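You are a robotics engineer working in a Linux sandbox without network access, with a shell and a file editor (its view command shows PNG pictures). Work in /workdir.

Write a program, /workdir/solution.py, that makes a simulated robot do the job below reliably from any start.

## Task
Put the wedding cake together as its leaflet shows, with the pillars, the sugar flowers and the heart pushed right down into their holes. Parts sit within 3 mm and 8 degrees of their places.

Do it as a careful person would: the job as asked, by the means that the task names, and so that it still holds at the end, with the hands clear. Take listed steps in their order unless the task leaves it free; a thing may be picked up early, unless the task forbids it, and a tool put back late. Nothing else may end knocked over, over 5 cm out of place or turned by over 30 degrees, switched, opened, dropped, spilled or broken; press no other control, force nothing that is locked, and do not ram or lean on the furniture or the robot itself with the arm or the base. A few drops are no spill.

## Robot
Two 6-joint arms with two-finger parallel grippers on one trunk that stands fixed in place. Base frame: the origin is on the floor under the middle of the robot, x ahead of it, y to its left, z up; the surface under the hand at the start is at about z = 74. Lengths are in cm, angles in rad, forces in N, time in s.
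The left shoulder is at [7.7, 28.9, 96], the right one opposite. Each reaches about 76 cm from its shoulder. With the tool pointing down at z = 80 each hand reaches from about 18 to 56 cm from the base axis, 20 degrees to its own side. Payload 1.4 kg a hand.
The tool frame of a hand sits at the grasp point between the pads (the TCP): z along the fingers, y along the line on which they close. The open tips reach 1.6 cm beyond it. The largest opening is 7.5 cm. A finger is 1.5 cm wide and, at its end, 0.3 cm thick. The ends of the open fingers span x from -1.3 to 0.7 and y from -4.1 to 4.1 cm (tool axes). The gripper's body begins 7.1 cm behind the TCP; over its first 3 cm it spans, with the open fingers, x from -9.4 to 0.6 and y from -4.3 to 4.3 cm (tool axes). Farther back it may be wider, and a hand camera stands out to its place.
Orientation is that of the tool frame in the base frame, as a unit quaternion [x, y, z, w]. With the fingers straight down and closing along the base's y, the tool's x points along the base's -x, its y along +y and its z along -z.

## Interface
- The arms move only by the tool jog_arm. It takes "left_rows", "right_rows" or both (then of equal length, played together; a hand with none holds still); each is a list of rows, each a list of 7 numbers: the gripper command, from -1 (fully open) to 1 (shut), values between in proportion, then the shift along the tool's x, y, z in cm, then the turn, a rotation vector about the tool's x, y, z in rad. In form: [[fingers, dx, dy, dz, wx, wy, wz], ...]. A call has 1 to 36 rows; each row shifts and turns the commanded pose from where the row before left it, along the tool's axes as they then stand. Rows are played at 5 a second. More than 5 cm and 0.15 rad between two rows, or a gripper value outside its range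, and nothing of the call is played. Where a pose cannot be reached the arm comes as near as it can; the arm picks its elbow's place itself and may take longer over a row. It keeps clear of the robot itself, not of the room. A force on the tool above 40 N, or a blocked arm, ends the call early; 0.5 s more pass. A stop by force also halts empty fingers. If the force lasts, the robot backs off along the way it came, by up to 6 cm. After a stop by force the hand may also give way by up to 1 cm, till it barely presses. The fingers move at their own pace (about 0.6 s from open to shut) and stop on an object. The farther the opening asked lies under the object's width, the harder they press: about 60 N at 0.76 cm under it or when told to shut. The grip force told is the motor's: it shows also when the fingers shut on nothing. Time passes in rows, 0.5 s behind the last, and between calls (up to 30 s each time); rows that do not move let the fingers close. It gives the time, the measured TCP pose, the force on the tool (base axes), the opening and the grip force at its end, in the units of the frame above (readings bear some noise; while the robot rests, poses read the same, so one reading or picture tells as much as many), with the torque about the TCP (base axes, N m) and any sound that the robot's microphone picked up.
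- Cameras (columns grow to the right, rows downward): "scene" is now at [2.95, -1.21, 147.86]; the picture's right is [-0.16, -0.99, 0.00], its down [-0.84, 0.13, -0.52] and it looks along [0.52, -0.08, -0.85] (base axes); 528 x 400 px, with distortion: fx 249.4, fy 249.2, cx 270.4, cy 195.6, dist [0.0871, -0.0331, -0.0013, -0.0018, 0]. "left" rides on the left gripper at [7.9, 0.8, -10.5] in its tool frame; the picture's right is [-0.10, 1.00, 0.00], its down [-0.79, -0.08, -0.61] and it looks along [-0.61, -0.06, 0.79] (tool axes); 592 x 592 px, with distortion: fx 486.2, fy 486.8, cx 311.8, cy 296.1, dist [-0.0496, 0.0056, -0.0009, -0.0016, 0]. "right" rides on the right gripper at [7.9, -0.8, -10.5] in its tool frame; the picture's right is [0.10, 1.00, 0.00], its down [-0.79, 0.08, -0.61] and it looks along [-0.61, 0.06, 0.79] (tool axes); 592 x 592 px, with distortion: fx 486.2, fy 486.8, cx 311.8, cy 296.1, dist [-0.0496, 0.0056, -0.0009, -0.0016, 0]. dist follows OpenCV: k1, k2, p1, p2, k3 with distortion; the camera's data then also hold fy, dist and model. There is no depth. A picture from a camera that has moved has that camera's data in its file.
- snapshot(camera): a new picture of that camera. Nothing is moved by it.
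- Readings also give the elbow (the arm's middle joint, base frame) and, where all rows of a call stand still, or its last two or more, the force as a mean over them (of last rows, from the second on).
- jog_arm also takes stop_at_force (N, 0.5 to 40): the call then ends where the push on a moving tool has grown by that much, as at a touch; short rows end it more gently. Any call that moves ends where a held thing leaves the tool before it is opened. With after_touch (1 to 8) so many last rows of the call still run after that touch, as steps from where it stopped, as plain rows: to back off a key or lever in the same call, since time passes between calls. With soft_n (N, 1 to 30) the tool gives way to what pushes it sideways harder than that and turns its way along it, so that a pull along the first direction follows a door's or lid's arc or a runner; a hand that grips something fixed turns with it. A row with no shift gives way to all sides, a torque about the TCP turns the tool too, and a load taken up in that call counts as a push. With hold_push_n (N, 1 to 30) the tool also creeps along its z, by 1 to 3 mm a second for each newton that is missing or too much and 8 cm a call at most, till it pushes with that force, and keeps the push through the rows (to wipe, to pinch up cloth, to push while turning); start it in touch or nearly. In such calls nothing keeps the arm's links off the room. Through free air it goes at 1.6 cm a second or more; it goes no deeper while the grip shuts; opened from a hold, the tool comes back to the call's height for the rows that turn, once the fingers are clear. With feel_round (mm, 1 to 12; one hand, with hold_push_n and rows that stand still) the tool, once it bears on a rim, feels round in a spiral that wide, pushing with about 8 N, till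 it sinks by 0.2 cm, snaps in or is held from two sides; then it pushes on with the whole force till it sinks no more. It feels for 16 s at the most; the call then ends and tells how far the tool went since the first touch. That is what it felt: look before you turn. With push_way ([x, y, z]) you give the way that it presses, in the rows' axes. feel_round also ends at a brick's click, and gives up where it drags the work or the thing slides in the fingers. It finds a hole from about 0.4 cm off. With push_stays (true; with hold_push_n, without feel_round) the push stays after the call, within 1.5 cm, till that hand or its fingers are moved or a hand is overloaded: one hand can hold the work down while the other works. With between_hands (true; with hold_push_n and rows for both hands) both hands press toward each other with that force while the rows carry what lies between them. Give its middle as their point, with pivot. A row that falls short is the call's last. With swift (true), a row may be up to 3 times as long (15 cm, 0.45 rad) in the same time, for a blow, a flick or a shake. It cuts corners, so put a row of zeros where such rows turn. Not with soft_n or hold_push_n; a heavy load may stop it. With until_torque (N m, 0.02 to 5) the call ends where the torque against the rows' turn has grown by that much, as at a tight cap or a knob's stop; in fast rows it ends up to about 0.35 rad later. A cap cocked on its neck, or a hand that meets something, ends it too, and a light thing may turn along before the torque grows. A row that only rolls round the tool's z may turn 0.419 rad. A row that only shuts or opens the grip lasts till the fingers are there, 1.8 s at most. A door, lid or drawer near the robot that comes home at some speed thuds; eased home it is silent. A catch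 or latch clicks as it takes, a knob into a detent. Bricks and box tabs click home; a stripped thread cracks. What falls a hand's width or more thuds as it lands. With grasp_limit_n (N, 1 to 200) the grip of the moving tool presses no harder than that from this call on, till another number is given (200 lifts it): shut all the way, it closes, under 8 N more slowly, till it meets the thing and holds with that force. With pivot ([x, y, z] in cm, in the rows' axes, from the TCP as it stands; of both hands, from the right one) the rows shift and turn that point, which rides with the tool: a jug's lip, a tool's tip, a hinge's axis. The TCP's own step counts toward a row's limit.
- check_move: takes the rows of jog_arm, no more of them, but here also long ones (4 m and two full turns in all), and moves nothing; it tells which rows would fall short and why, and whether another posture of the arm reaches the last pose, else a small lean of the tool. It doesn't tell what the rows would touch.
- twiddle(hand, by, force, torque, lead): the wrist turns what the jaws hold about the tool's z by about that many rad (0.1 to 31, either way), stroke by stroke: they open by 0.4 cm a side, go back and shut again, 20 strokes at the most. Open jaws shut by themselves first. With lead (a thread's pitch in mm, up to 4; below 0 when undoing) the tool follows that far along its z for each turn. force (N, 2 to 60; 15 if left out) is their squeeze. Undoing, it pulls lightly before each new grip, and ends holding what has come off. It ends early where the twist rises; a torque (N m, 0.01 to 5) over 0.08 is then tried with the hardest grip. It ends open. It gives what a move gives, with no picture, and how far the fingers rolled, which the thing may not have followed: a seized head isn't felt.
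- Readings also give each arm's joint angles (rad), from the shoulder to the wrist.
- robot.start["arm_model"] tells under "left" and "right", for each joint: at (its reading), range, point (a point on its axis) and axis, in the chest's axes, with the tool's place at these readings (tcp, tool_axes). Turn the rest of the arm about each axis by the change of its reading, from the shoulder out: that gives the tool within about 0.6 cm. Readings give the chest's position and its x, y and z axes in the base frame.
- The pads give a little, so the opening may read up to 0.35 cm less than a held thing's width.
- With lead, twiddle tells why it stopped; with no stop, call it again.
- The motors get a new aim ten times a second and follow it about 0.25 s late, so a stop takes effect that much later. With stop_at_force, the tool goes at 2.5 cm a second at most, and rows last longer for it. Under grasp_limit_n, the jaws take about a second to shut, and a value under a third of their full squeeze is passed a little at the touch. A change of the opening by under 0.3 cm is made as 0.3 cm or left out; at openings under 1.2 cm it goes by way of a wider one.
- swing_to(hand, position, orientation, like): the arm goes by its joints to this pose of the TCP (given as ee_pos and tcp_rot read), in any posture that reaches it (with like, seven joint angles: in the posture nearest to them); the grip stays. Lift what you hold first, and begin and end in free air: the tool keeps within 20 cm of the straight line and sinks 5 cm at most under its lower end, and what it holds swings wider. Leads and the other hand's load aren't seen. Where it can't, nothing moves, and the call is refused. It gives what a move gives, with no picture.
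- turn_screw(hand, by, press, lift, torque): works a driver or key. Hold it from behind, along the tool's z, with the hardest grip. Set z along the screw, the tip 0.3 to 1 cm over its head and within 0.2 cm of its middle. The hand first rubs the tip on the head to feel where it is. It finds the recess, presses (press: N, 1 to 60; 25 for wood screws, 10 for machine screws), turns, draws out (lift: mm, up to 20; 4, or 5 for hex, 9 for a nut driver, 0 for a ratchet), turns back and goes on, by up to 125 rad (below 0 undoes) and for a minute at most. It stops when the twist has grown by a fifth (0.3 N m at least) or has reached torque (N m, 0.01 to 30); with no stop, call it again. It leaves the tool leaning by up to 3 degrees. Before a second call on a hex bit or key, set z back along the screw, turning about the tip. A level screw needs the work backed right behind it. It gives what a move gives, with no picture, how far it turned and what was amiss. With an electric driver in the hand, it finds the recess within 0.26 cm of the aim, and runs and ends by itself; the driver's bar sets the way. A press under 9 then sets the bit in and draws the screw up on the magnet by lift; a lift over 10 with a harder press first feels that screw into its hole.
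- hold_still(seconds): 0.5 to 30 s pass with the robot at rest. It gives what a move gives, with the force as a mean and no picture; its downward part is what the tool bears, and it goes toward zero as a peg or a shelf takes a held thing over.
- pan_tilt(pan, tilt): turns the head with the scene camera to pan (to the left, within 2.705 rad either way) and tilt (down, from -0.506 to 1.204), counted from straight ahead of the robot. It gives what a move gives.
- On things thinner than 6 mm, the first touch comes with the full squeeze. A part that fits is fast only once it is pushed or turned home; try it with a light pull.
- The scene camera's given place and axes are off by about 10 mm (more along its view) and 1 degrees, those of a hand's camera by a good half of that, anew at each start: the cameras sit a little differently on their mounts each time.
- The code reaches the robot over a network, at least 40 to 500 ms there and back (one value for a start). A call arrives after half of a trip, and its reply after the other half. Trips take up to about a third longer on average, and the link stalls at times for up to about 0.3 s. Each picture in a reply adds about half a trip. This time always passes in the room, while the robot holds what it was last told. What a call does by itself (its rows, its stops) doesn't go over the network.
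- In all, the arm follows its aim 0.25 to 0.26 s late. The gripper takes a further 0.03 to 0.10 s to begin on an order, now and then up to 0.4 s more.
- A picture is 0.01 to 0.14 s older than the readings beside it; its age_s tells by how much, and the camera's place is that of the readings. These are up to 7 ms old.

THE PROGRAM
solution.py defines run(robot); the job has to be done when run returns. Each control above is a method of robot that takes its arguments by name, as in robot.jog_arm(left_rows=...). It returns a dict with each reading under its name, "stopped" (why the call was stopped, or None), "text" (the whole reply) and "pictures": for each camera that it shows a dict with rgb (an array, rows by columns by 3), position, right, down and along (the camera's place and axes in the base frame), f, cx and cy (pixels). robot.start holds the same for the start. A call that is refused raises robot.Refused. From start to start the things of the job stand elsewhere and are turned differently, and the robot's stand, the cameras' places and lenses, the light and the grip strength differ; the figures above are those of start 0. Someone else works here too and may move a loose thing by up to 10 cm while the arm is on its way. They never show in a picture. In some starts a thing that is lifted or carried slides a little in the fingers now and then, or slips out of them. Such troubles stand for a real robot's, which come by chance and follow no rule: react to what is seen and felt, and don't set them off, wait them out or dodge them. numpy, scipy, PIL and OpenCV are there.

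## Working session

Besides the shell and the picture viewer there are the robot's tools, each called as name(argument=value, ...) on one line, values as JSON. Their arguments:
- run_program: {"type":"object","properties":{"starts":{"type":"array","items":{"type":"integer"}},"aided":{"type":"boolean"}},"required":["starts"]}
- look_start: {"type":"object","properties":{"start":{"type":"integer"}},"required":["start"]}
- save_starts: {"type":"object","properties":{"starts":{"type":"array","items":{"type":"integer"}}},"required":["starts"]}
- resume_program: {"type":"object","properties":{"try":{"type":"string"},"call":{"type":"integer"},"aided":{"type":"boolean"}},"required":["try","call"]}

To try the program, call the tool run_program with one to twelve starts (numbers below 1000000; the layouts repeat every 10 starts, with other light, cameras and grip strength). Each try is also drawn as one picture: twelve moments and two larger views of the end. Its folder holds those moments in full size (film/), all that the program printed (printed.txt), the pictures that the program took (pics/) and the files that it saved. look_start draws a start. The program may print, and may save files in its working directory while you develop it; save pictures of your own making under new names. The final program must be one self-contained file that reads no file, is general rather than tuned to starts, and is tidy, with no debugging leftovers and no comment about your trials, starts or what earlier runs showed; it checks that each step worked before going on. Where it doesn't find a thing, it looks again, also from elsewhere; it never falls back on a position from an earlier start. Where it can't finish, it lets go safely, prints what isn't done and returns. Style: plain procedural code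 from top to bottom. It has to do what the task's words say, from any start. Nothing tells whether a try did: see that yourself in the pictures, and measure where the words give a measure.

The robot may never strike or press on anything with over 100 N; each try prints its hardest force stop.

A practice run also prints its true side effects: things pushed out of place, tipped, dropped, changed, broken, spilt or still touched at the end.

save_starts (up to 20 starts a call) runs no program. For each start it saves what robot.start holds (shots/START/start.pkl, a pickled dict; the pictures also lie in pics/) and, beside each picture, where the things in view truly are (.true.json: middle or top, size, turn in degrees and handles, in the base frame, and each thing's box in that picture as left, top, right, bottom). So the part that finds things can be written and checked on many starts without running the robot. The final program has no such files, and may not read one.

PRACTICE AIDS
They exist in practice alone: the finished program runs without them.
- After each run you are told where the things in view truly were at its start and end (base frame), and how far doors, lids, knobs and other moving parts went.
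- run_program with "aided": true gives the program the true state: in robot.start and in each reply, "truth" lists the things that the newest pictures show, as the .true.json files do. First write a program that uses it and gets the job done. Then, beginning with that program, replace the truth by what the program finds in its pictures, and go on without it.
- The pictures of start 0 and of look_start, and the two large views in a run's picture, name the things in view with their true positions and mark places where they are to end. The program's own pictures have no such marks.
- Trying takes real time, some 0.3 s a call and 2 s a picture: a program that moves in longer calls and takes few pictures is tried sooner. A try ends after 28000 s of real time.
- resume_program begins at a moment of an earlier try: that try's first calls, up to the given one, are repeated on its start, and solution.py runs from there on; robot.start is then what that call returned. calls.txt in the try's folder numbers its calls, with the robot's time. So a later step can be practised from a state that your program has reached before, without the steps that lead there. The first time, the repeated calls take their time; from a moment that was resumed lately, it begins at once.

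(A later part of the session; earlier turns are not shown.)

View /workdir/v/a.png

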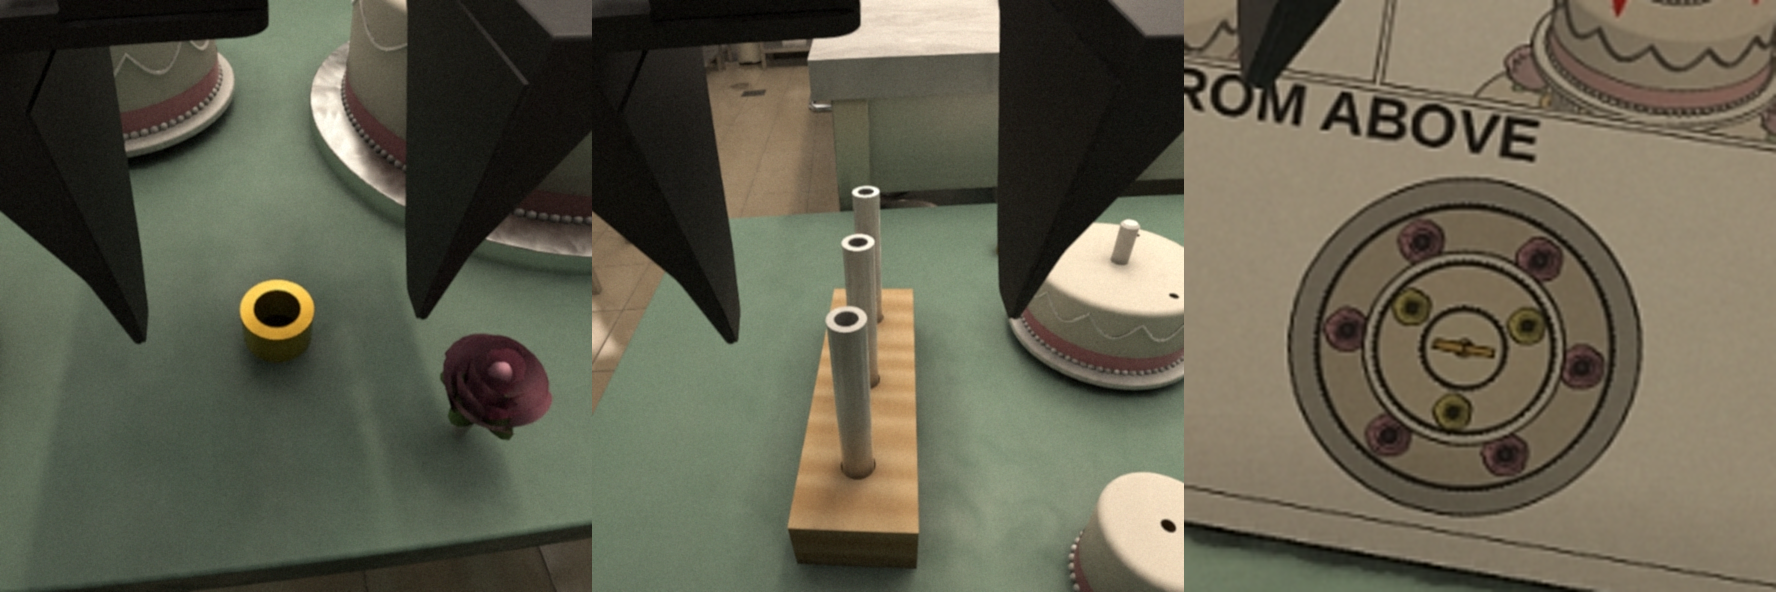

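```bash
cd /workdir; df -h . | tail -1; ls -l --time-style=full-iso runs/004_start3/ runs/004_start3/pics | awk '{print $7,$9}' | sed -n '2,12p;55,70p'; python3 - <<'E'
import pickle,numpy as np,json
from scipy.spatial.transform import Rotation as Ro
for s in range(20):
    st=pickle.load(open(f'shots/{s}/start.pkl','rb'))
    for h in ('left','right'):
        m=st['arm_model'][h]; P=np.array(m['point']); A=np.array(m['axis']); T=np.array(m['tool_axes']).T; tcp=np.array(m['tcp'])
        # wrist point
        t=np.linalg.lstsq(np.c_[A[5],-A[6]],P[6]-P[5],rcond=None)[0]; W=P[5]+t[0]*A[5]
        R=Ro.from_quat(st[h+'_tcp_rot']).as_matrix(); p=np.array(st[h+'_ee_pos']); pc=st['pictures'][h]
        if s<4: print(s,h,P[0],np.round([np.linalg.norm((P[1]-P[0])[:2]),np.linalg.norm(P[3]-P[1]),np.linalg.norm(P[4]-P[3]),np.linalg.norm(W-P[4])],3),np.round(T.T@(tcp-W),3), np.round(R.T@(pc['position']-p),2),np.round(R.T@pc['along'],3),np.round(R.T@pc['right'],3))
    print(s,[(c,pc['f'],pc['cx'],pc['cy'],pc['rgb'].shape[:2],list(pc['dist'][:2].round(2).tolist())) for c,pc in st['pictures'].items()], st['pictures']['scene']['position'], st['head pan, tilt'])
E
```

```text
/dev/vda        252G  1.5G   80G   2% /
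 
00:00:00.000000000 calls.txt
22:53:39.414492949 film
00:00:00.000000000 film.png
22:53:33.750492678 log.txt
22:53:33.743623133 pics
22:52:44.930490344 printed.txt
22:52:44.646109342 solution.py
 
 
 
00:00:00.000000000 048_left.json
00:00:00.000000000 048_left.png
00:00:00.000000000 052_left.json
00:00:00.000000000 052_left.png
00:00:00.000000000 053_scene.json
00:00:00.000000000 053_scene.png
0 left [ 6.   30.   -4.09] [ 2.003 26.396 25.229  7.405] [4.4000e+00 3.0000e-03 1.6632e+01] [  7.9    0.8  -10.52] [-0.609 -0.061  0.791] [-0.099  0.995  0.   ]
0 right [  6.   -30.    -4.09] [ 1.999 26.404 25.226  7.394] [4.3990e+00 2.0000e-03 1.6634e+01] [  7.97  -0.77 -10.44] [-0.61   0.058  0.79 ] [0.095 0.995 0.   ]
0 [('scene', 249.4, 270.4, 195.6, (400, 528), [0.09, -0.03]), ('right', 486.2, 311.8, 296.1, (592, 592), [-0.05, 0.01]), ('left', 486.2, 311.8, 296.1, (592, 592), [-0.05, 0.01])] [  2.95  -1.21 147.86] [-0.159, 1.018]
1 left [ 6.   30.   -4.09] [ 2.    26.398 25.215  7.407] [ 4.401  0.    16.623] [  7.89   0.82 -10.49] [-0.608 -0.061  0.791] [-0.098  0.995  0.002]
1 right [  6.   -30.    -4.09] [ 2.002 26.396 25.226  7.401] [4.4030e+00 8.0000e-03 1.6632e+01] [  7.94  -0.74 -10.45] [-0.608  0.061  0.792] [0.1   0.995 0.   ]
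1 [('scene', 259.1, 270.4, 195.6, (400, 528), [0.09, -0.03]), ('right', 486.2, 311.8, 296.1, (592, 592), [-0.05, 0.01]), ('left', 486.2, 311.8, 296.1, (592, 592), [-0.05, 0.01])] [  2.5    0.75 147.39] [0.105, 1.082]
2 left [ 6.   30.   -4.09] [ 2.001 26.404 25.224  7.403] [4.4080e+00 1.0000e-03 1.6628e+01] [  7.94   0.75 -10.49] [-0.609 -0.059  0.791] [-0.097  0.995 -0.   ]
2 right [  6.   -30.    -4.09] [ 2.004 26.4   25.222  7.4  ] [ 4.4030e+00 -4.0000e-03  1.6637e+01] [  7.86  -0.76 -10.43] [-0.609  0.06   0.791] [ 0.098  0.995 -0.001]
2 [('scene', 210.2, 270.4, 195.6, (400, 528), [0.09, -0.03]), ('right', 486.2, 311.8, 296.1, (592, 592), [-0.05, 0.01]), ('left', 486.2, 311.8, 296.1, (592, 592), [-0.05, 0.01])] [  2.69  -0.86 147.57] [-0.117, 1.058]
3 left [ 6.   30.   -4.09] [ 1.996 26.397 25.23   7.4  ] [4.3950e+00 5.0000e-03 1.6632e+01] [  7.95   0.78 -10.48] [-0.61  -0.058  0.791] [-0.097  0.995 -0.001]
3 right [  6.   -30.    -4.09] [ 2.003 26.404 25.227  7.399] [4.3930e+00 2.0000e-03 1.6634e+01] [  7.95  -0.82 -10.45] [-0.609  0.06   0.791] [ 0.097  0.995 -0.001]
3 [('scene', 244.5, 270.4, 195.6, (400, 528), [0.09, -0.03]), ('right', 486.2, 311.8, 296.1, (592, 592), [-0.05, 0.01]), ('left', 486.2, 311.8, 296.1, (592, 592), [-0.05, 0.01])] [  2.62  -0.81 147.51] [-0.112, 1.066]
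4 [('scene', 235.3, 270.4, 195.6, (400, 528), [0.09, -0.03]), ('right', 486.2, 311.8, 296.1, (592, 592), [-0.05, 0.01]), ('left', 486.2, 311.8, 296.1, (592, 592), [-0.05, 0.01])] [  4.01   0.22 148.98] [0.026, 0.883]
5 [('scene', 214.3, 270.4, 195.6, (400, 528), [0.09, -0.03]), ('right', 486.2, 311.8, 296.1, (592, 592), [-0.05, 0.01]), ('left', 486.2, 311.8, 296.1, (592, 592), [-0.05, 0.01])] [  2.47  -0.85 147.38] [-0.12, 1.086]
6 [('scene', 261.0, 270.4, 195.6, (400, 528), [0.09, -0.03]), ('right', 486.2, 311.8, 296.1, (592, 592), [-0.05, 0.01]), ('left', 486.2, 311.8, 296.1, (592, 592), [-0.05, 0.01])] [  2.94  -0.23 147.76] [-0.03, 1.031]
7 [('scene', 218.4, 270.4, 195.6, (400, 528), [0.09, -0.03]), ('right', 486.2, 311.8, 296.1, (592, 592), [-0.05, 0.01]), ('left', 486.2, 311.8, 296.1, (592, 592), [-0.05, 0.01])] [  3.41  -2.7  148.78] [-0.325, 0.904]
8 [('scene', 207.0, 270.4, 195.6, (400, 528), [0.09, -0.03]), ('right', 486.2, 311.8, 296.1, (592, 592), [-0.05, 0.01]), ('left', 486.2, 311.8, 296.1, (592, 592), [-0.05, 0.01])] [ 2.8300e+00 -1.3000e-01  1.4766e+02] [-0.017, 1.045]
9 [('scene', 249.7, 270.4, 195.6, (400, 528), [0.09, -0.03]), ('right', 486.2, 311.8, 296.1, (592, 592), [-0.05, 0.01]), ('left', 486.2, 311.8, 296.1, (592, 592), [-0.05, 0.01])] [  2.61  -0.26 147.46] [-0.037, 1.073]
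10 [('scene', 256.6, 270.4, 195.6, (400, 528), [0.09, -0.03]), ('right', 486.2, 311.8, 296.1, (592, 592), [-0.05, 0.01]), ('left', 486.2, 311.8, 296.1, (592, 592), [-0.05, 0.01])] [  2.99  -1.16 147.89] [-0.152, 1.014]
11 [('scene', 249.8, 270.4, 195.6, (400, 528), [0.09, -0.03]), ('right', 486.2, 311.8, 296.1, (592, 592), [-0.05, 0.01]), ('left', 486.2, 311.8, 296.1, (592, 592), [-0.05, 0.01])] [  3.48   0.62 148.36] [0.077, 0.956]
12 [('scene', 270.4, 270.4, 195.6, (400, 528), [0.09, -0.03]), ('right', 486.2, 311.8, 296.1, (592, 592), [-0.05, 0.01]), ('left', 486.2, 311.8, 296.1, (592, 592), [-0.05, 0.01])] [  2.75  -0.65 147.61] [-0.087, 1.051]
13 [('scene', 211.8, 270.4, 195.6, (400, 528), [0.09, -0.03]), ('right', 486.2, 311.8, 296.1, (592, 592), [-0.05, 0.01]), ('left', 486.2, 311.8, 296.1, (592, 592), [-0.05, 0.01])] [  2.31  -1.36 147.31] [-0.195, 1.094]
14 [('scene', 272.9, 270.4, 195.6, (400, 528), [0.09, -0.03]), ('right', 486.2, 311.8, 296.1, (592, 592), [-0.05, 0.01]), ('left', 486.2, 311.8, 296.1, (592, 592), [-0.05, 0.01])] [3.2600e+00 5.0000e-02 1.4808e+02] [0.007, 0.99]
15 [('scene', 251.1, 270.4, 195.6, (400, 528), [0.09, -0.03]), ('right', 486.2, 311.8, 296.1, (592, 592), [-0.05, 0.01]), ('left', 486.2, 311.8, 296.1, (592, 592), [-0.05, 0.01])] [  2.49  -0.37 147.37] [-0.052, 1.087]
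16 [('scene', 229.4, 270.4, 195.6, (400, 528), [0.09, -0.03]), ('right', 486.2, 311.8, 296.1, (592, 592), [-0.05, 0.01]), ('left', 486.2, 311.8, 296.1, (592, 592), [-0.05, 0.01])] [  2.7   -0.19 147.54] [-0.026, 1.061]
17 [('scene', 238.2, 270.4, 195.6, (400, 528), [0.09, -0.03]), ('right', 486.2, 311.8, 296.1, (592, 592), [-0.05, 0.01]), ('left', 486.2, 311.8, 296.1, (592, 592), [-0.05, 0.01])] [  2.81  -1.19 147.73] [-0.159, 1.037]
18 [('scene', 216.7, 270.4, 195.6, (400, 528), [0.09, -0.03]), ('right', 486.2, 311.8, 296.1, (592, 592), [-0.05, 0.01]), ('left', 486.2, 311.8, 296.1, (592, 592), [-0.05, 0.01])] [  2.7   -0.19 147.54] [-0.024, 1.061]
19 [('scene', 272.5, 270.4, 195.6, (400, 528), [0.09, -0.03]), ('right', 486.2, 311.8, 296.1, (592, 592), [-0.05, 0.01]), ('left', 486.2, 311.8, 296.1, (592, 592), [-0.05, 0.01])] [  2.56  -0.16 147.4 ] [-0.021, 1.08]
```

```bash
cd /workdir; mkdir -p dev; cat > dev/kin.py <<'E'
import numpy as np, cv2, pickle
from scipy.spatial.transform import Rotation as Ro
def rx(a): c,s=np.cos(a),np.sin(a); return np.array([[1,0,0],[0,c,-s],[0,s,c]])
def ry(a): c,s=np.cos(a),np.sin(a); return np.array([[c,0,s],[0,1,0],[-s,0,c]])
def rz(a): c,s=np.cos(a),np.sin(a); return np.array([[c,-s,0],[s,c,0],[0,0,1]])
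BASE={'left':np.array([6.,30,96]),'right':np.array([6.,-30,96])}
L0,L1,L2,L3=2.0,26.4,25.225,7.4
TOOL=np.array([4.4,0,16.63])
BEND=0.2402
D=np.diag([-1.,1,-1])
def fk(h,t,full=False):
    R1=rz(t[0]); S=BASE[h]+R1[:,0]*L0
    R2=R1@ry(t[1]); E=S+R2[:,2]*L1
    R3=R2@ry(t[2]); J=E+R3[:,2]*L2
    R4=R3@ry(t[3]); W=J+R4[:,2]*L3
    R5=R4@rx(t[4]); R=R5@rz(t[5])
    p=W+R@TOOL
    if full: return p,R,np.array([BASE[h],S,E,J,W,W]),np.array([[0,0,1.],R1[:,1],R1[:,1],R1[:,1],R4[:,0],R[:,2]])
    return p,R
def ik(h,p,R):
    W=p-R@TOOL-BASE[h]
    t0=np.arctan2(W[1],W[0]); M=rz(-t0)@R
    t4=np.arcsin(np.clip(-M[1,2],-1,1)); pit=np.arctan2(M[0,2],M[2,2])
    if pit<-1: pit+=2*np.pi
    t5=np.arctan2(M[1,0],M[1,1])
    r=np.hypot(W[0],W[1])-L0-L3*np.sin(pit); z=W[2]-L3*np.cos(pit)
    c=(r*r+z*z-L1*L1-L2*L2)/(2*L1*L2)
    if abs(c)>1: return None
    t2=np.arccos(c); t1=np.arctan2(r,z)-np.arctan2(L2*np.sin(t2),L1+L2*np.cos(t2))
    return np.array([t0,t1,t2,pit-t1-t2,t4,t5])
LO=np.array([-2.5,-1.535,0.0,-1.536+BEND,-1.536,-2.059]); HI=np.array([2.5,2.059,3.054-BEND,1.536+BEND,1.536,2.059])
def margin(t): return -9 if t is None else min((t-LO).min(),(HI-t).min())
def joints(h,r):
    q=r[h+'_joint angles']; s=-1 if h=='left' else 1
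    return np.array([s*q[0],q[1],q[3]-BEND,q[4]+BEND,s*(q[5]-np.pi/2),s*q[6]])
def pose(r,h): return np.array(r[h+'_ee_pos']), Ro.from_quat(r[h+'_tcp_rot']).as_matrix()
def lean(az,a,roll=0): return rz(az)@ry(-a)@D@rz(roll)
def rows_between(p0,R0,p1,R1,g,step=4.0,rs=0.14,n=None):
    w=Ro.from_matrix(R0.T@R1).as_rotvec()
    if n is None: n=int(max(1,np.ceil(np.linalg.norm(p1-p0)/step),np.ceil(np.linalg.norm(w)/rs)))
    out=[];R=R0
    for i in range(n):
        out.append([float(x) for x in [g,*(R.T@(p1-p0)/n),*(w/n)]]); R=R@Ro.from_rotvec(w/n).as_matrix()
    return out
CAMP={'left':np.array([7.92,.79,-10.47]),'right':np.array([7.92,-.79,-10.47])}
def _cr(s):
    a=np.array([-.609,-.0597*s,.791]);a/=np.linalg.norm(a); r=np.array([-.0977*s,.9952,0]); r-=a*(r@a); r/=np.linalg.norm(r)
    return np.c_[r,np.cross(a,r),a]
CAMR={'left':_cr(1),'right':_cr(-1)}
class Bot:
    def __init__(s,robot):
        s.robot=robot; s.r=robot.start; s.log=[]; s.f=open('log.txt','w')
        s.cmd={h:pose(s.r,h) for h in BASE}; s.g={h:-1. for h in BASE}
    def say(s,*a): print(*a,file=s.f,flush=True)
    def path(s,h,poses,g=None,step=4.0,rs=.14,**kw):
        if g is not None: s.g[h]=g
        rows=[]
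        for p,R in poses:
            p=np.array(p,float); rows+=rows_between(*s.cmd[h],p,R,s.g[h],step,rs); s.cmd[h]=p,R
        for i in range(0,len(rows),36):
            s.r=s.robot.jog_arm(**{h+'_rows':rows[i:i+36]},**kw)
            s.log.append(dict(kind='jog',h=h,cmd=s.cmd[h],r={k:v for k,v in s.r.items() if k!='pictures'}))
        return s.r
    def go(s,h,p,R,g=None,**kw): return s.path(h,[(p,R)],g,**kw)
    def goj(s,h,t1,g=None):
        t0=ik(h,*s.cmd[h]); n=int(np.ceil(np.abs(t1-t0).max()/.07))
        return s.path(h,[fk(h,t0+(t1-t0)*(i+1)/n) for i in range(n)],g,step=4.9,rs=.149)
    def snap(s,c,tag=None):
        r=s.robot.snapshot(camera=c); pc=dict(r['pictures'][c]); im=pc.pop('rgb')
        s.log.append(dict(kind='pic',cam=c,tag=tag,pc=pc,png=cv2.imencode('.png',im)[1],truth=r.get('truth'),cmd=dict(s.cmd),r={k:v for k,v in s.r.items() if k!='pictures'}))
        return r['pictures'][c]
    def truth(s,name): return [t for t in s.r['truth'] if t['name']==name]
    def save(s): pickle.dump(s.log,open('log.pkl','wb'))
E
cat > mk <<'E'
#!/bin/bash
cat "$@" > /workdir/solution.py
E
chmod +x mk
python3 - <<'E'
import sys; sys.path.insert(0,'dev')
from kin import *
np.set_printoptions(precision=3,suppress=True)
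for s in [0,3,4,6]:
    st=pickle.load(open(f'shots/{s}/start.pkl','rb'))
    for h in BASE:
        print(h,ik(h,*pose(st,h)),joints(h,st))
E
```

```text
left [-0.557  0.295  1.214  1.628  0.004 -0.545] [-0.557  0.297  1.212  1.629  0.005 -0.545]
right [ 0.263  0.207  1.329  1.605 -0.01   0.255] [ 0.262  0.208  1.329  1.605 -0.011  0.255]
left [-0.54   0.263  1.256  1.62  -0.004 -0.526] [-0.539  0.264  1.256  1.621 -0.003 -0.527]
right [-0.577  0.097  1.471  1.58   0.013 -0.567] [-0.576  0.098  1.47   1.579  0.014 -0.567]
left [-0.268  0.214  1.32   1.607 -0.006 -0.262] [-0.269  0.213  1.32   1.607 -0.007 -0.26 ]
right [-0.496  0.099  1.472  1.573  0.011 -0.488] [-0.496  0.099  1.472  1.572  0.01  -0.487]
left [-0.471  0.149  1.399  1.594  0.013 -0.463] [-0.469  0.148  1.399  1.594  0.014 -0.464]
right [-0.564  0.086  1.489  1.575  0.013 -0.554] [-0.565  0.086  1.49   1.573  0.012 -0.555]
```

```bash
cd /workdir; cat > dev/e1.py <<'E'
def run(robot):
    b=Bot(robot); rng=np.random.default_rng(int(abs(b.r['left_ee_pos'][0])*100))
    C=np.array(b.truth('bottom cake tier')[0]['centre']); C[2]=82.2
    park={'left':np.array([.9,-.3,1.6,1.5,0,0]),'right':np.array([-.9,-.3,1.6,1.5,0,0])}
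    for h in BASE: b.goj(h,park[h])
    b.snap('scene')
    for h in BASE:
        n=0
        while n<26:
            az0=np.arctan2(*(C-BASE[h])[1::-1])
            R=lean(az0+rng.uniform(-.9,.9),rng.uniform(-.2,.7),rng.uniform(-.8,.8))
            Rc=R@CAMR[h]
            d=np.array([rng.uniform(-.1,.1),rng.uniform(-.3,-.05),1]); d=Rc@d/np.linalg.norm(d)
            cam=C-d*rng.uniform(22,34); p=cam-R@CAMP[h]
            t=ik(h,p,R)
            if margin(t)<.15 or t[2]<.4 or p[2]<91 or cam[2]<97 or p[0]<28 or d[2]>-.55 or (p+R@[-9.4,0,-7])[2]<94: continue
            b.goj(h,t); b.snap(h,'cal'); n+=1
        # hysteresis
        t=ik(h,C+[-6,0,12],lean(az0,.5)); b.goj(h,t); b.snap(h,'cal')
        if h=='right':
            for j in range(6):
                for k in [1,2,3,4,5,6,7,6,5,4,3,2,1,0,-1,-2,-3,-4,-3,-2,-1,0]:
                    u=t.copy(); u[j]+=k*(.005 if j<3 else .01)
                    b.go(h,*fk(h,u)); b.log[-1]['kind']='hys%d'%j
        b.goj(h,park[h])
    b.save()
E
./mk dev/kin.py dev/e1.py
```

```text
(no output)
```

run_program(starts=[1,3,6], aided=true)

```text
start 1: the program ran to its end; ended at 382 s after 245 calls; force stops 0; side effects: none; picture: runs/005_start1/film.png
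truly, at the start (base frame, cm): bottom cake tier middle [45.5, 5.0, 78.1], turned -90.0 degrees; middle cake tier middle [47.9, 28.4, 78.7], turned -82.0 degrees; top cake tier middle [41.3, 53.0, 76.6], turned 126.0 degrees; cake pillar middle [39.5, 41.5, 80.7], turned -90.0 degrees; pillar collar middle [26.9, 19.5, 74.8], turned -71.0 degrees; cake pillar middle [45.5, 41.5, 80.7], turned -90.0 degrees; pillar collar middle [28.1, 29.5, 74.8], turned -43.0 degrees; cake pillar middle [51.5, 41.5, 80.7], turned -90.0 degrees; pillar collar middle [50.3, 52.8, 74.8], turned 134.0 degrees; sugar rose middle [28.6, 6.7, 76.2], turned -82.0 degrees; sugar rose middle [32.1, -9.5, 75.0], turned 161.0 degrees; sugar rose middle [31.2, -41.6, 76.2], turned 49.0 degrees; sugar rose middle [51.6, -28.2, 76.0], turned -44.0 degrees; sugar rose middle [34.6, -37.6, 76.2], turned 50.0 degrees; sugar rose middle [49.6, -25.5, 76.1], turned 111.0 degrees; sugar rosebud middle [27.8, -14.9, 76.1], turned 177.0 degrees
truly, at the end (base frame, cm): bottom cake tier middle [45.5, 5.0, 78.1], turned -90.0 degrees; middle cake tier middle [47.9, 28.4, 78.7], turned -82.0 degrees; top cake tier middle [41.3, 53.0, 76.6], turned 126.0 degrees; cake pillar middle [39.5, 41.5, 80.7], turned -90.0 degrees; pillar collar middle [26.9, 19.5, 74.8], turned -71.0 degrees; cake pillar middle [45.5, 41.5, 80.7], turned -90.0 degrees; pillar collar middle [28.1, 29.5, 74.8], turned -43.0 degrees; cake pillar middle [51.5, 41.5, 80.7], turned -90.0 degrees; pillar collar middle [50.3, 52.8, 74.8], turned 134.0 degrees; sugar rose middle [28.6, 6.7, 76.2], turned -82.0 degrees; sugar rose middle [32.1, -9.5, 75.0], turned 161.0 degrees; sugar rose middle [31.2, -41.6, 76.2], turned 49.0 degrees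; sugar rose middle [51.6, -28.2, 76.0], turned -44.0 degrees; sugar rose middle [34.6, -37.6, 76.2], turned 50.0 degrees; sugar rose middle [49.6, -25.5, 76.1], turned 111.0 degrees; sugar rosebud middle [27.8, -14.9, 76.1], turned 177.0 degrees

start 3: the program ran to its end; ended at 344 s after 246 calls; force stops 0; side effects: none; picture: runs/005_start3/film.png
truly, at the start (base frame, cm): bottom cake tier middle [45.5, -5.0, 78.1], turned -90.0 degrees; middle cake tier middle [50.0, 17.9, 78.7], turned -71.0 degrees; top cake tier middle [31.9, 24.1, 76.6], turned -147.0 degrees; cake pillar middle [37.3, 36.9, 80.7], turned -97.0 degrees; pillar collar middle [62.3, 21.3, 74.8], turned -114.0 degrees; cake pillar middle [43.2, 36.2, 80.7], turned -97.0 degrees; pillar collar middle [32.2, 10.3, 74.8], turned 9.0 degrees; cake pillar middle [49.2, 35.6, 80.7], turned -97.0 degrees; pillar collar middle [29.9, 35.9, 74.8], turned 8.0 degrees; sugar rose middle [49.6, -43.0, 76.2], turned 149.0 degrees; sugar rose middle [50.2, -24.1, 76.2], turned -104.0 degrees; sugar rose middle [28.6, -50.0, 75.0], turned -96.0 degrees; sugar rose middle [27.5, 4.6, 76.2], turned -7.0 degrees; sugar rose middle [32.9, -42.2, 76.1], turned 58.0 degrees; sugar rose middle [43.8, -28.0, 77.0], turned -90.0 degrees; sugar rosebud middle [28.7, -4.0, 76.1], turned -23.0 degrees
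truly, at the end (base frame, cm): bottom cake tier middle [45.5, -5.0, 78.1], turned -90.0 degrees; middle cake tier middle [50.0, 17.9, 78.7], turned -71.0 degrees; top cake tier middle [31.9, 24.1, 76.6], turned -147.0 degrees; cake pillar middle [37.3, 36.9, 80.7], turned -97.0 degrees; pillar collar middle [62.3, 21.3, 74.8], turned -114.0 degrees; cake pillar middle [43.2, 36.2, 80.7], turned -97.0 degrees; pillar collar middle [32.2, 10.3, 74.8], turned 9.0 degrees; cake pillar middle [49.2, 35.6, 80.7], turned -97.0 degrees; pillar collar middle [29.9, 35.9, 74.8], turned 8.0 degrees; sugar rose middle [49.6, -43.0, 76.2], turned 149.0 degrees; sugar rose middle [50.2, -24.1, 76.2], turned -104.0 degrees; sugar rose middle [28.6, -50.0, 75.0], turned -96.0 degrees; sugar rose middle [27.5, 4.6, 76.2], turned -7.0 degrees; sugar rose middle [32.9, -42.2, 76.1], turned 58.0 degrees; sugar rose middle [43.8, -28.0, 77.0], turned -90.0 degrees; sugar rosebud middle [28.7, -4.0, 76.1], turned -23.0 degrees

start 6: the program ran to its end; ended at 326 s after 245 calls; force stops 0; side effects: none; picture: runs/005_start6/film.png
truly, at the start (base frame, cm): bottom cake tier middle [49.3, 6.1, 78.1], turned -90.0 degrees; middle cake tier middle [63.0, 28.4, 78.7], turned -179.0 degrees; top cake tier middle [49.8, 24.4, 76.6], turned 62.0 degrees; cake pillar middle [36.1, 37.5, 80.7], turned -88.0 degrees; pillar collar middle [31.5, 29.7, 74.8], turned -158.0 degrees; cake pillar middle [42.1, 37.7, 80.7], turned -88.0 degrees; pillar collar middle [37.5, 24.1, 74.8], turned 128.0 degrees; cake pillar middle [48.0, 37.9, 80.7], turned -88.0 degrees; pillar collar middle [30.2, 13.3, 74.8], turned -157.0 degrees; sugar rose middle [32.3, 6.9,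 76.2], turned 127.0 degrees; sugar rose middle [48.2, -35.9, 75.3], turned -177.0 degrees; sugar rose middle [27.6, -26.1, 76.2], turned 63.0 degrees; sugar rose middle [45.5, -10.2, 76.2], turned -50.0 degrees; sugar rose middle [28.0, -14.4, 76.2], turned -105.0 degrees; sugar rose middle [49.7, -29.3, 75.0], turned -100.0 degrees; sugar rosebud middle [31.4, -0.1, 76.1], turned 132.0 degrees
truly, at the end (base frame, cm): bottom cake tier middle [49.3, 6.1, 78.1], turned -90.0 degrees; middle cake tier middle [63.0, 28.4, 78.7], turned -179.0 degrees; top cake tier middle [49.8, 24.4, 76.6], turned 62.0 degrees; cake pillar middle [36.1, 37.5, 80.7], turned -88.0 degrees; pillar collar middle [31.5, 29.7, 74.8], turned -158.0 degrees; cake pillar middle [42.1, 37.7, 80.7], turned -88.0 degrees; pillar collar middle [37.5, 24.1, 74.8], turned 128.0 degrees; cake pillar middle [48.0, 37.9, 80.7], turned -88.0 degrees; pillar collar middle [30.2, 13.3, 74.8], turned -157.0 degrees; sugar rose middle [32.3, 6.9, 76.2], turned 127.0 degrees; sugar rose middle [48.2, -35.9, 75.3], turned -177.0 degrees; sugar rose middle [27.6, -26.1, 76.2], turned 63.0 degrees; sugar rose middle [45.5, -10.2, 76.2], turned -50.0 degrees; sugar rose middle [28.0, -14.4, 76.2], turned -105.0 degrees; sugar rose middle [49.7, -29.3, 75.0], turned -100.0 degrees; sugar rosebud middle [31.4, -0.1, 76.1], turned 132.0 degrees
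```

```bash
cd /workdir; ls -l --time-style=full-iso runs/00[567]*/{solution.py,log.pkl}
```

```text
-rw-r--r-- 1 agent agent 26590843 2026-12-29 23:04:56.326525310 +0000 runs/005_start1/log.pkl
-rw-r--r-- 1 agent agent     5080 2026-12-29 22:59:20.878416563 +0000 runs/005_start1/solution.py
-rw-r--r-- 1 agent agent 27624979 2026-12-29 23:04:37.086524390 +0000 runs/005_start3/log.pkl
-rw-r--r-- 1 agent agent     5080 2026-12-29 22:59:18.194509145 +0000 runs/005_start3/solution.py
-rw-r--r-- 1 agent agent 29980405 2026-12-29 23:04:27.666523939 +0000 runs/005_start6/log.pkl
-rw-r--r-- 1 agent agent     5080 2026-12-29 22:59:21.128091885 +0000 runs/005_start6/solution.py
```

```bash
cd /workdir; python3 - <<'E'
import sys; sys.path.insert(0,'dev')
from kin import *
np.set_printoptions(precision=0,suppress=True,linewidth=200)
for s in [1,3]:
    L=pickle.load(open(f'runs/005_start{s}/log.pkl','rb'))
    print('start',s)
    for j in range(6):
        E=[e for e in L if e['kind']=='hys%d'%j]
        c=np.array([ik('right',*e['cmd'])[j] for e in E]); m=np.array([joints('right',e['r'])[j] for e in E])
        if s==1 and j in(0,3): print('cmd ',1000*(c-c[-1]))
        print(j,'meas',1000*(m-c[-1]))
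    for h in BASE:
        P=[e for e in L if e['kind']=='pic' and e['tag']=='cal' and e['cam']==h]
        err=np.array([joints(h,e['r'])-ik(h,*e['cmd'][h]) for e in P])*1000
        print(h); print(err.T)
E
```

```text
start 1
cmd  [  5.  10.  15.  20.  25.  30.  35.  30.  25.  20.  15.  10.   5.   0.  -5. -10. -15. -20. -15. -10.  -5.   0.]
0 meas [ -3.   5.  11.  16.  21.  28.  30.  30.  28.  26.  25.  19.  12.   9.   4.  -2.  -7. -10. -10.  -9.  -5.  -5.]
1 meas [20. 20. 20. 20. 22. 22. 22. 22. 22. 22. 22. 22. 20. 20. 20. 20. 10.  8.  8.  8. 10.  8.]
2 meas [ 1.  1.  1. 16. 16. 16. 30. 30. 30. 30. 23. 23. 22. 11.  9.  1.  1. -6. -6. -6. -6. -6.]
cmd  [ 10.  20.  30.  40.  50.  60.  70.  60.  50.  40.  30.  20.  10.   0. -10. -20. -30. -40. -30. -20. -10.   0.]
3 meas [ -0.   1.  10.  19.  38.  45.  54.  57.  57.  56.  49.  40.  28.  21.   1.  -7. -18. -27. -28. -28. -28. -20.]
4 meas [  4.   6.  14.  23.  34.  42.  55.  55.  53.  53.  44.  32.  23.   9.   0. -10. -17. -29. -31. -29. -24. -15.]
5 meas [  3.   8.  14.  24.  36.  43.  54.  55.  54.  52.  38.  34.  20.   8.   7.  -6. -20. -27. -27. -25. -20. -13.]
left
[[ -3.  -6.  -3.  -2.   5.   7.  -4.  -3.   1.  -2.   8.   3.  -3.  -4.   6.  11.  -0.   6.  -7.   6.   4.  -3.  -4.   6.  -5.   5.  -4.]
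 [-24.  26.  20.  12. -21.  17.  15. -16. -17. -18.  15. -16. -24.  21.  16.   8. -20. -19.  25. -12. -21.  28.   0. -15.  19. -18.  24.]
 [ 28. -12.  -9.  -8.  19. -18. -13.  17.  18.  18. -16.  17.  26. -16. -16. -14.  23.  16. -22.   7.  20. -26.  12.   8. -22.  13. -19.]
 [  7.  11.  -8. -11. -15.  21.  11.  19. -11.  -9.  30. -19. -14.  18.  17. -14. -18. -14.  23.  -7. -11.  25.  -9.  -2.  32. -14.  24.]
 [ 14. -15.  -9. -16.  14.  14. -15. -14.  10. -20.  25.  11. -19. -16.  16.  25. -25.  18. -18.  11.   9.  12.  -8.  13. -19.  19. -11.]
 [ 15. -22. -26.  22.  27. -26.  27. -26.  17. -27. -25.  28. -22. -26.  26.  31. -10. -23.  25. -24. -23.  27. -24.  27.  19.  27. -23.]]
right
[[  0.  -5.  -6.   1.  10.   6.  -6.   7.  -1.  -6.   5.  -5.   4.   8.  -3.   3.  -3.   7.  -3.   9.   7.  -5.  -5.   6.  -5.  -5.  -3.]
 [-21. -20. -28.  31.  28.   1. -21.  22.  18.  27.  23.  21. -16. -23.  26.  24. -24.  26.  20. -20.  25. -13. -22. -22.  12. -25.  23.]
 [ 27.  -6.  36. -16. -13. -15.  17.  -5.  -8. -10.  21.  17. -12.  18. -27.  16.  26. -18. -14.  18. -16.  19.  23.  20.  -5.  25.  -6.]
 [  5.   8. -28. -11.  -9.  14. -14.  20. -26.  12. -15. -12.  19. -14.  -4. -12. -12.  28.  17. -22.  15. -13. -11. -21. -11.  -0.  14.]
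 [-16. -21.  -0.  28.  15.  13. -19. -11. -30. -14.  19. -15. -19.  22. -22.   5. -19.  23. -30.  13.  18. -11. -16.  22. -10. -15.  14.]
 [-17.  19.  22.  11.  24. -27. -24.  15.  17.  21.  19. -23. -27.  22.  13. -21. -27.  22.  22. -25.  24. -23.  24.  25.  24. -26.  20.]]
start 3
0 meas [ -3.   4.   5.  11.  16.  21.  26.  26.  23.  23.  18.  14.   7.   4.  -1.  -5. -14. -14. -14. -12. -10.  -8.]
1 meas [24. 24. 24. 24. 26. 26. 26. 26. 26. 26. 24. 24. 24. 24. 24. 22. 12. 10. 10. 10. 10. 10.]
2 meas [-0.  2.  5. 14. 16. 25. 25. 25. 25. 25. 25. 25. 23. 14. 14.  5.  4. -3. -3. -3. -3. -3.]
3 meas [ -6.   0.   8.  21.  29.  36.  49.  50.  50.  49.  35.  29.  17.   8.   0.  -7. -18. -30. -30. -30. -28. -21.]
4 meas [  4.   4.  11.  25.  32.  41.  55.  57.  55.  51.  39.  32.  25.  15.   6. -13. -17. -34. -34. -32. -31. -17.]
5 meas [  4.   9.  16.  24.  35.  44.  52.  58.  58.  52.  37.  33.  18.  12.   0.  -5. -19. -24. -28. -28. -23. -14.]
left
[[ -5.  -6.  -4.   6.  -1.  -4.   5.  -3.  -3.   7.   4.  -6.  -5.   7.   2.  -3.   4.  -4.   3.  -4.  -6.   8.  -2.  -3.   5.  -5.   3.]
 [-13.  20. -11.  23. -24. -27.  27.  17.  21. -23. -13.  26. -24.  20. -25.  25.  28. -29.  23.  18. -22.  22.  23. -31. -25.  20. -32.]
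 [ 10. -12.   4.  -5.  25.  22. -12.  26.  -8.  26.  21. -20.  20.  -2.  22.  -5.  -5.  28.  -2.  26.  -2. -10.  12.  29.  -3.  -5.  32.]
 [-11.  14. -10.  14. -27. -16.  18. -20.  28. -33.   9.  27. -18.  10. -27. -11.  16. -18.   9. -19.  21.  13. -19. -25.  13.   4.   8.]
 [ -9. -11. -13.  14. -18. -14.  28. -15. -13.  22.   7. -30. -14.  15.  23. -11.  14. -15.  14. -15. -30.  11.  24. -15.  15. -15.  12.]
 [-19.  11.  16.  24.  -6. -26.  24. -18. -15.  25.  13.  12. -22.  26.  23. -24.  23. -29.  22. -26. -23.  20.   6. -23.  24. -25.  21.]]
right
[[ -3.   2.  -8.  -8.   4.  -9.   7.   1.   5.  -6.  -8.   2.  -8.   6.  -9.   3.   6.  -7.  -6.  -8.   7.   4.  -7.   4.  -4.  -7. -10.]
 [-21.  19.   7. -15.  22. -17. -14.  29.  25. -18.  30. -18.  29. -20. -15.  27.  26.  25. -21. -16.  33. -15.  27. -14.  27. -19.  33.]
 [ 23. -15. -17. -13. -16.  20.  20.   8.  -7.  26. -14.  15. -12.  19.  -9. -17.  -8. -16.  31.  -6. -16.  19. -15.  22. -10.  28. -15.]
 [  8. -11.  30.   6.  11. -14. -18.  -8.   3. -20.  12. -28.   4. -16.   3.  20. -19.  10. -34.   2.   3. -17.  10. -22.  18. -30.  21.]
 [-19.  24.  17. -25.  17. -21.  16.  10.  11. -17. -19.  21. -20.  14. -15.  15.  16. -13. -17. -17.  15.  16. -31.  23. -16. -21.   6.]
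 [ -6.   7. -13. -27.  23. -27. -19.  15.  22. -23. -27.  17. -25.  25. -26.  14.  26. -21.  12. -26.  23.  25. -23.  25. -17. -22.  16.]]
```

```bash
cd /workdir; cat > dev/cal1.py <<'E'
import sys; sys.path.insert(0,'/workdir/dev')
from kin import *
from scipy.optimize import least_squares
def Kd(pc): return np.array([[pc['f'],0,pc['cx']],[0,pc['fy'],pc['cy']],[0,0,1]]),np.array(pc['dist'],float)
def norm_pts(pc,uv):
    K,d=Kd(pc); return cv2.undistortPoints(np.array(uv,float).reshape(-1,1,2),K,d).reshape(-1,2)
def campose(pc): return np.array(pc['position']),np.c_[pc['right'],pc['down'],pc['along']]
def holes(im):
    g=cv2.GaussianBlur(im.astype(np.float32).mean(2),(0,0),.8)
    bg=cv2.morphologyEx(g,cv2.MORPH_CLOSE,np.ones((51,51),np.uint8))
    ra=g/np.maximum(bg,1); n,lab,st,ce=cv2.connectedComponentsWithStats((ra<.68).astype(np.uint8))
    out=[]
    for i in range(1,n):
        x,y,w,h,a=st[i]
        if a<15 or max(w,h)>60 or x<5 or y<5 or x+w>587 or y+h>587 or a<.55*w*h: continue
        sl=np.s_[y-5:y+h+5,x-5:x+w+5]; m=(lab[sl]==i).astype(np.uint8)
        ring=cv2.dilate(m,np.ones((11,11),np.uint8))&(1-cv2.dilate(m,np.ones((5,5),np.uint8)))
        v=g[sl][ring>0]
        if v.min()<.8*np.median(v) or np.median(v)<70 or g[sl][m>0].min()>.45*np.median(v): continue
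        wgt=np.clip((.85-g[sl]/np.median(v))/.4,0,1)*cv2.dilate(m,np.ones((5,5),np.uint8))
        yy,xx=np.mgrid[y-5:y+h+5,x-5:x+w+5]
        out.append([(xx*wgt).sum()/wgt.sum(),(yy*wgt).sum()/wgt.sum(),wgt.sum()])
    return np.array(out).reshape(-1,3)
def model(r1=7.7,r2=4.5):
    a=np.radians([30,90,150,210,270,330]); b=np.radians([0,120,240])
    return np.r_[np.c_[r1*np.cos(a),r1*np.sin(a)],np.c_[r2*np.cos(b),r2*np.sin(b)],[[0,0]]]
def gather(run):
    L=pickle.load(open(run+'/log.pkl','rb')); V=[]
    for e in L:
        if e['kind']!='pic' or e['tag']!='cal': continue
        C=np.array([t for t in e['truth'] if t['name']=='bottom cake tier'][0]['centre']); C[2]=82.2
        im=cv2.imdecode(e['png'],1); H=holes(im)
        if len(H)<3: continue
        n=norm_pts(e['pc'],H[:,:2]); c,R=campose(e['pc']); d=np.c_[n,np.ones(len(n))]@R.T
        s=(82.2-c[2])/d[:,2]; X=(c+d*s[:,None])[:,:2]-C[:2]
        dia=2*np.sqrt(H[:,2]/np.pi/486**2*s**2*np.linalg.norm(d,axis=1)**0/np.abs(d[:,2]))
        M=model(); big=np.array([0]*6+[1]*3+[0]); best=(0,)
        for i in range(len(X)):
            for k in range(10):
                o=X[i]-M[k]
                if np.linalg.norm(o)>4.5: continue
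                dd=np.linalg.norm(X[:,None]-o-M[None],axis=2)+9*((dia>1)[:,None]!=big[None]); j=dd.argmin(1); ok=dd.min(1)<1.6
                sc=(2-dd.min(1)[ok]).sum()
                if sc>best[0]: best=(sc,j,ok)
        if best[0]==0 or best[2].sum()<4: continue
        _,j,ok=best
        V.append(dict(h=e['cam'],n=n[ok],j=j[ok],dia=dia[ok],X=X[ok],C=C,c=c,R=R,r=e['r'],cmd=e['cmd'][e['cam']]))
    return V
if __name__=='__main__':
    np.set_printoptions(precision=2,suppress=True,linewidth=200)
    A={s:gather(f'runs/005_start{s}') for s in (1,3,6)}
    pickle.dump(A,open('dev/calV.pkl','wb'))
    for s,V in A.items():
        print(s,len(V),[len(v['j']) for v in V])
        j=np.concatenate([v['j'] for v in V]); X=np.concatenate([v['X']-(v['X']-model()[v['j']]).mean(0) for v in V]); dia=np.concatenate([v['dia'] for v in V])
        print(np.array([[*X[j==k].mean(0),np.median(dia[j==k])] for k in range(10)]).T)
E
python3 dev/cal1.py
```

```text
1 54 [10, 8, 10, 10, 10, 9, 10, 10, 9, 10, 9, 10, 10, 10, 10, 10, 10, 9, 10, 10, 8, 9, 10, 9, 10, 9, 9, 10, 10, 8, 9, 10, 10, 10, 9, 9, 10, 10, 10, 9, 10, 10, 10, 10, 10, 10, 10, 10, 10, 10, 10, 10, 10, 7]
[[ 6.93  0.18 -6.82 -6.92 -0.14  6.68  4.48 -2.15 -2.31  0.03]
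 [ 3.87  8.03  4.08 -3.95 -7.93 -4.03 -0.07  3.94 -3.93 -0.03]
 [ 0.58  0.6   0.6   0.58  0.57  0.56  1.69  1.68  1.67  0.59]]
3 54 [10, 10, 10, 10, 9, 10, 9, 9, 10, 9, 9, 10, 10, 10, 10, 10, 10, 9, 9, 10, 10, 10, 10, 10, 10, 10, 7, 9, 9, 9, 10, 10, 10, 8, 9, 8, 9, 8, 10, 10, 9, 9, 9, 10, 10, 10, 9, 9, 9, 10, 9, 9, 9, 9]
[[ 7.35  0.47 -6.9  -7.3  -0.43  6.85  4.64 -2.1  -2.55  0.01]
 [ 3.81  8.31  4.42 -3.82 -8.24 -4.41 -0.22  4.16 -3.98 -0.03]
 [ 0.6   0.61  0.61  0.6   0.58  0.58  1.72  1.74  1.72  0.61]]
6 54 [10, 10, 10, 9, 10, 8, 10, 10, 10, 9, 9, 9, 10, 9, 10, 8, 9, 9, 9, 9, 9, 10, 8, 9, 10, 10, 9, 10, 8, 9, 10, 9, 7, 9, 7, 10, 9, 8, 9, 9, 10, 10, 9, 9, 9, 8, 9, 9, 9, 9, 8, 9, 9, 8]
[[ 7.31 -0.18 -7.41 -7.24  0.17  7.53  4.87 -2.51 -2.36  0.  ]
 [ 4.49  8.61  4.03 -4.48 -8.53 -4.01  0.19  4.15 -4.27  0.02]
 [ 0.62  0.61  0.61  0.62  0.62  0.62  1.8   1.78  1.78  0.62]]
```

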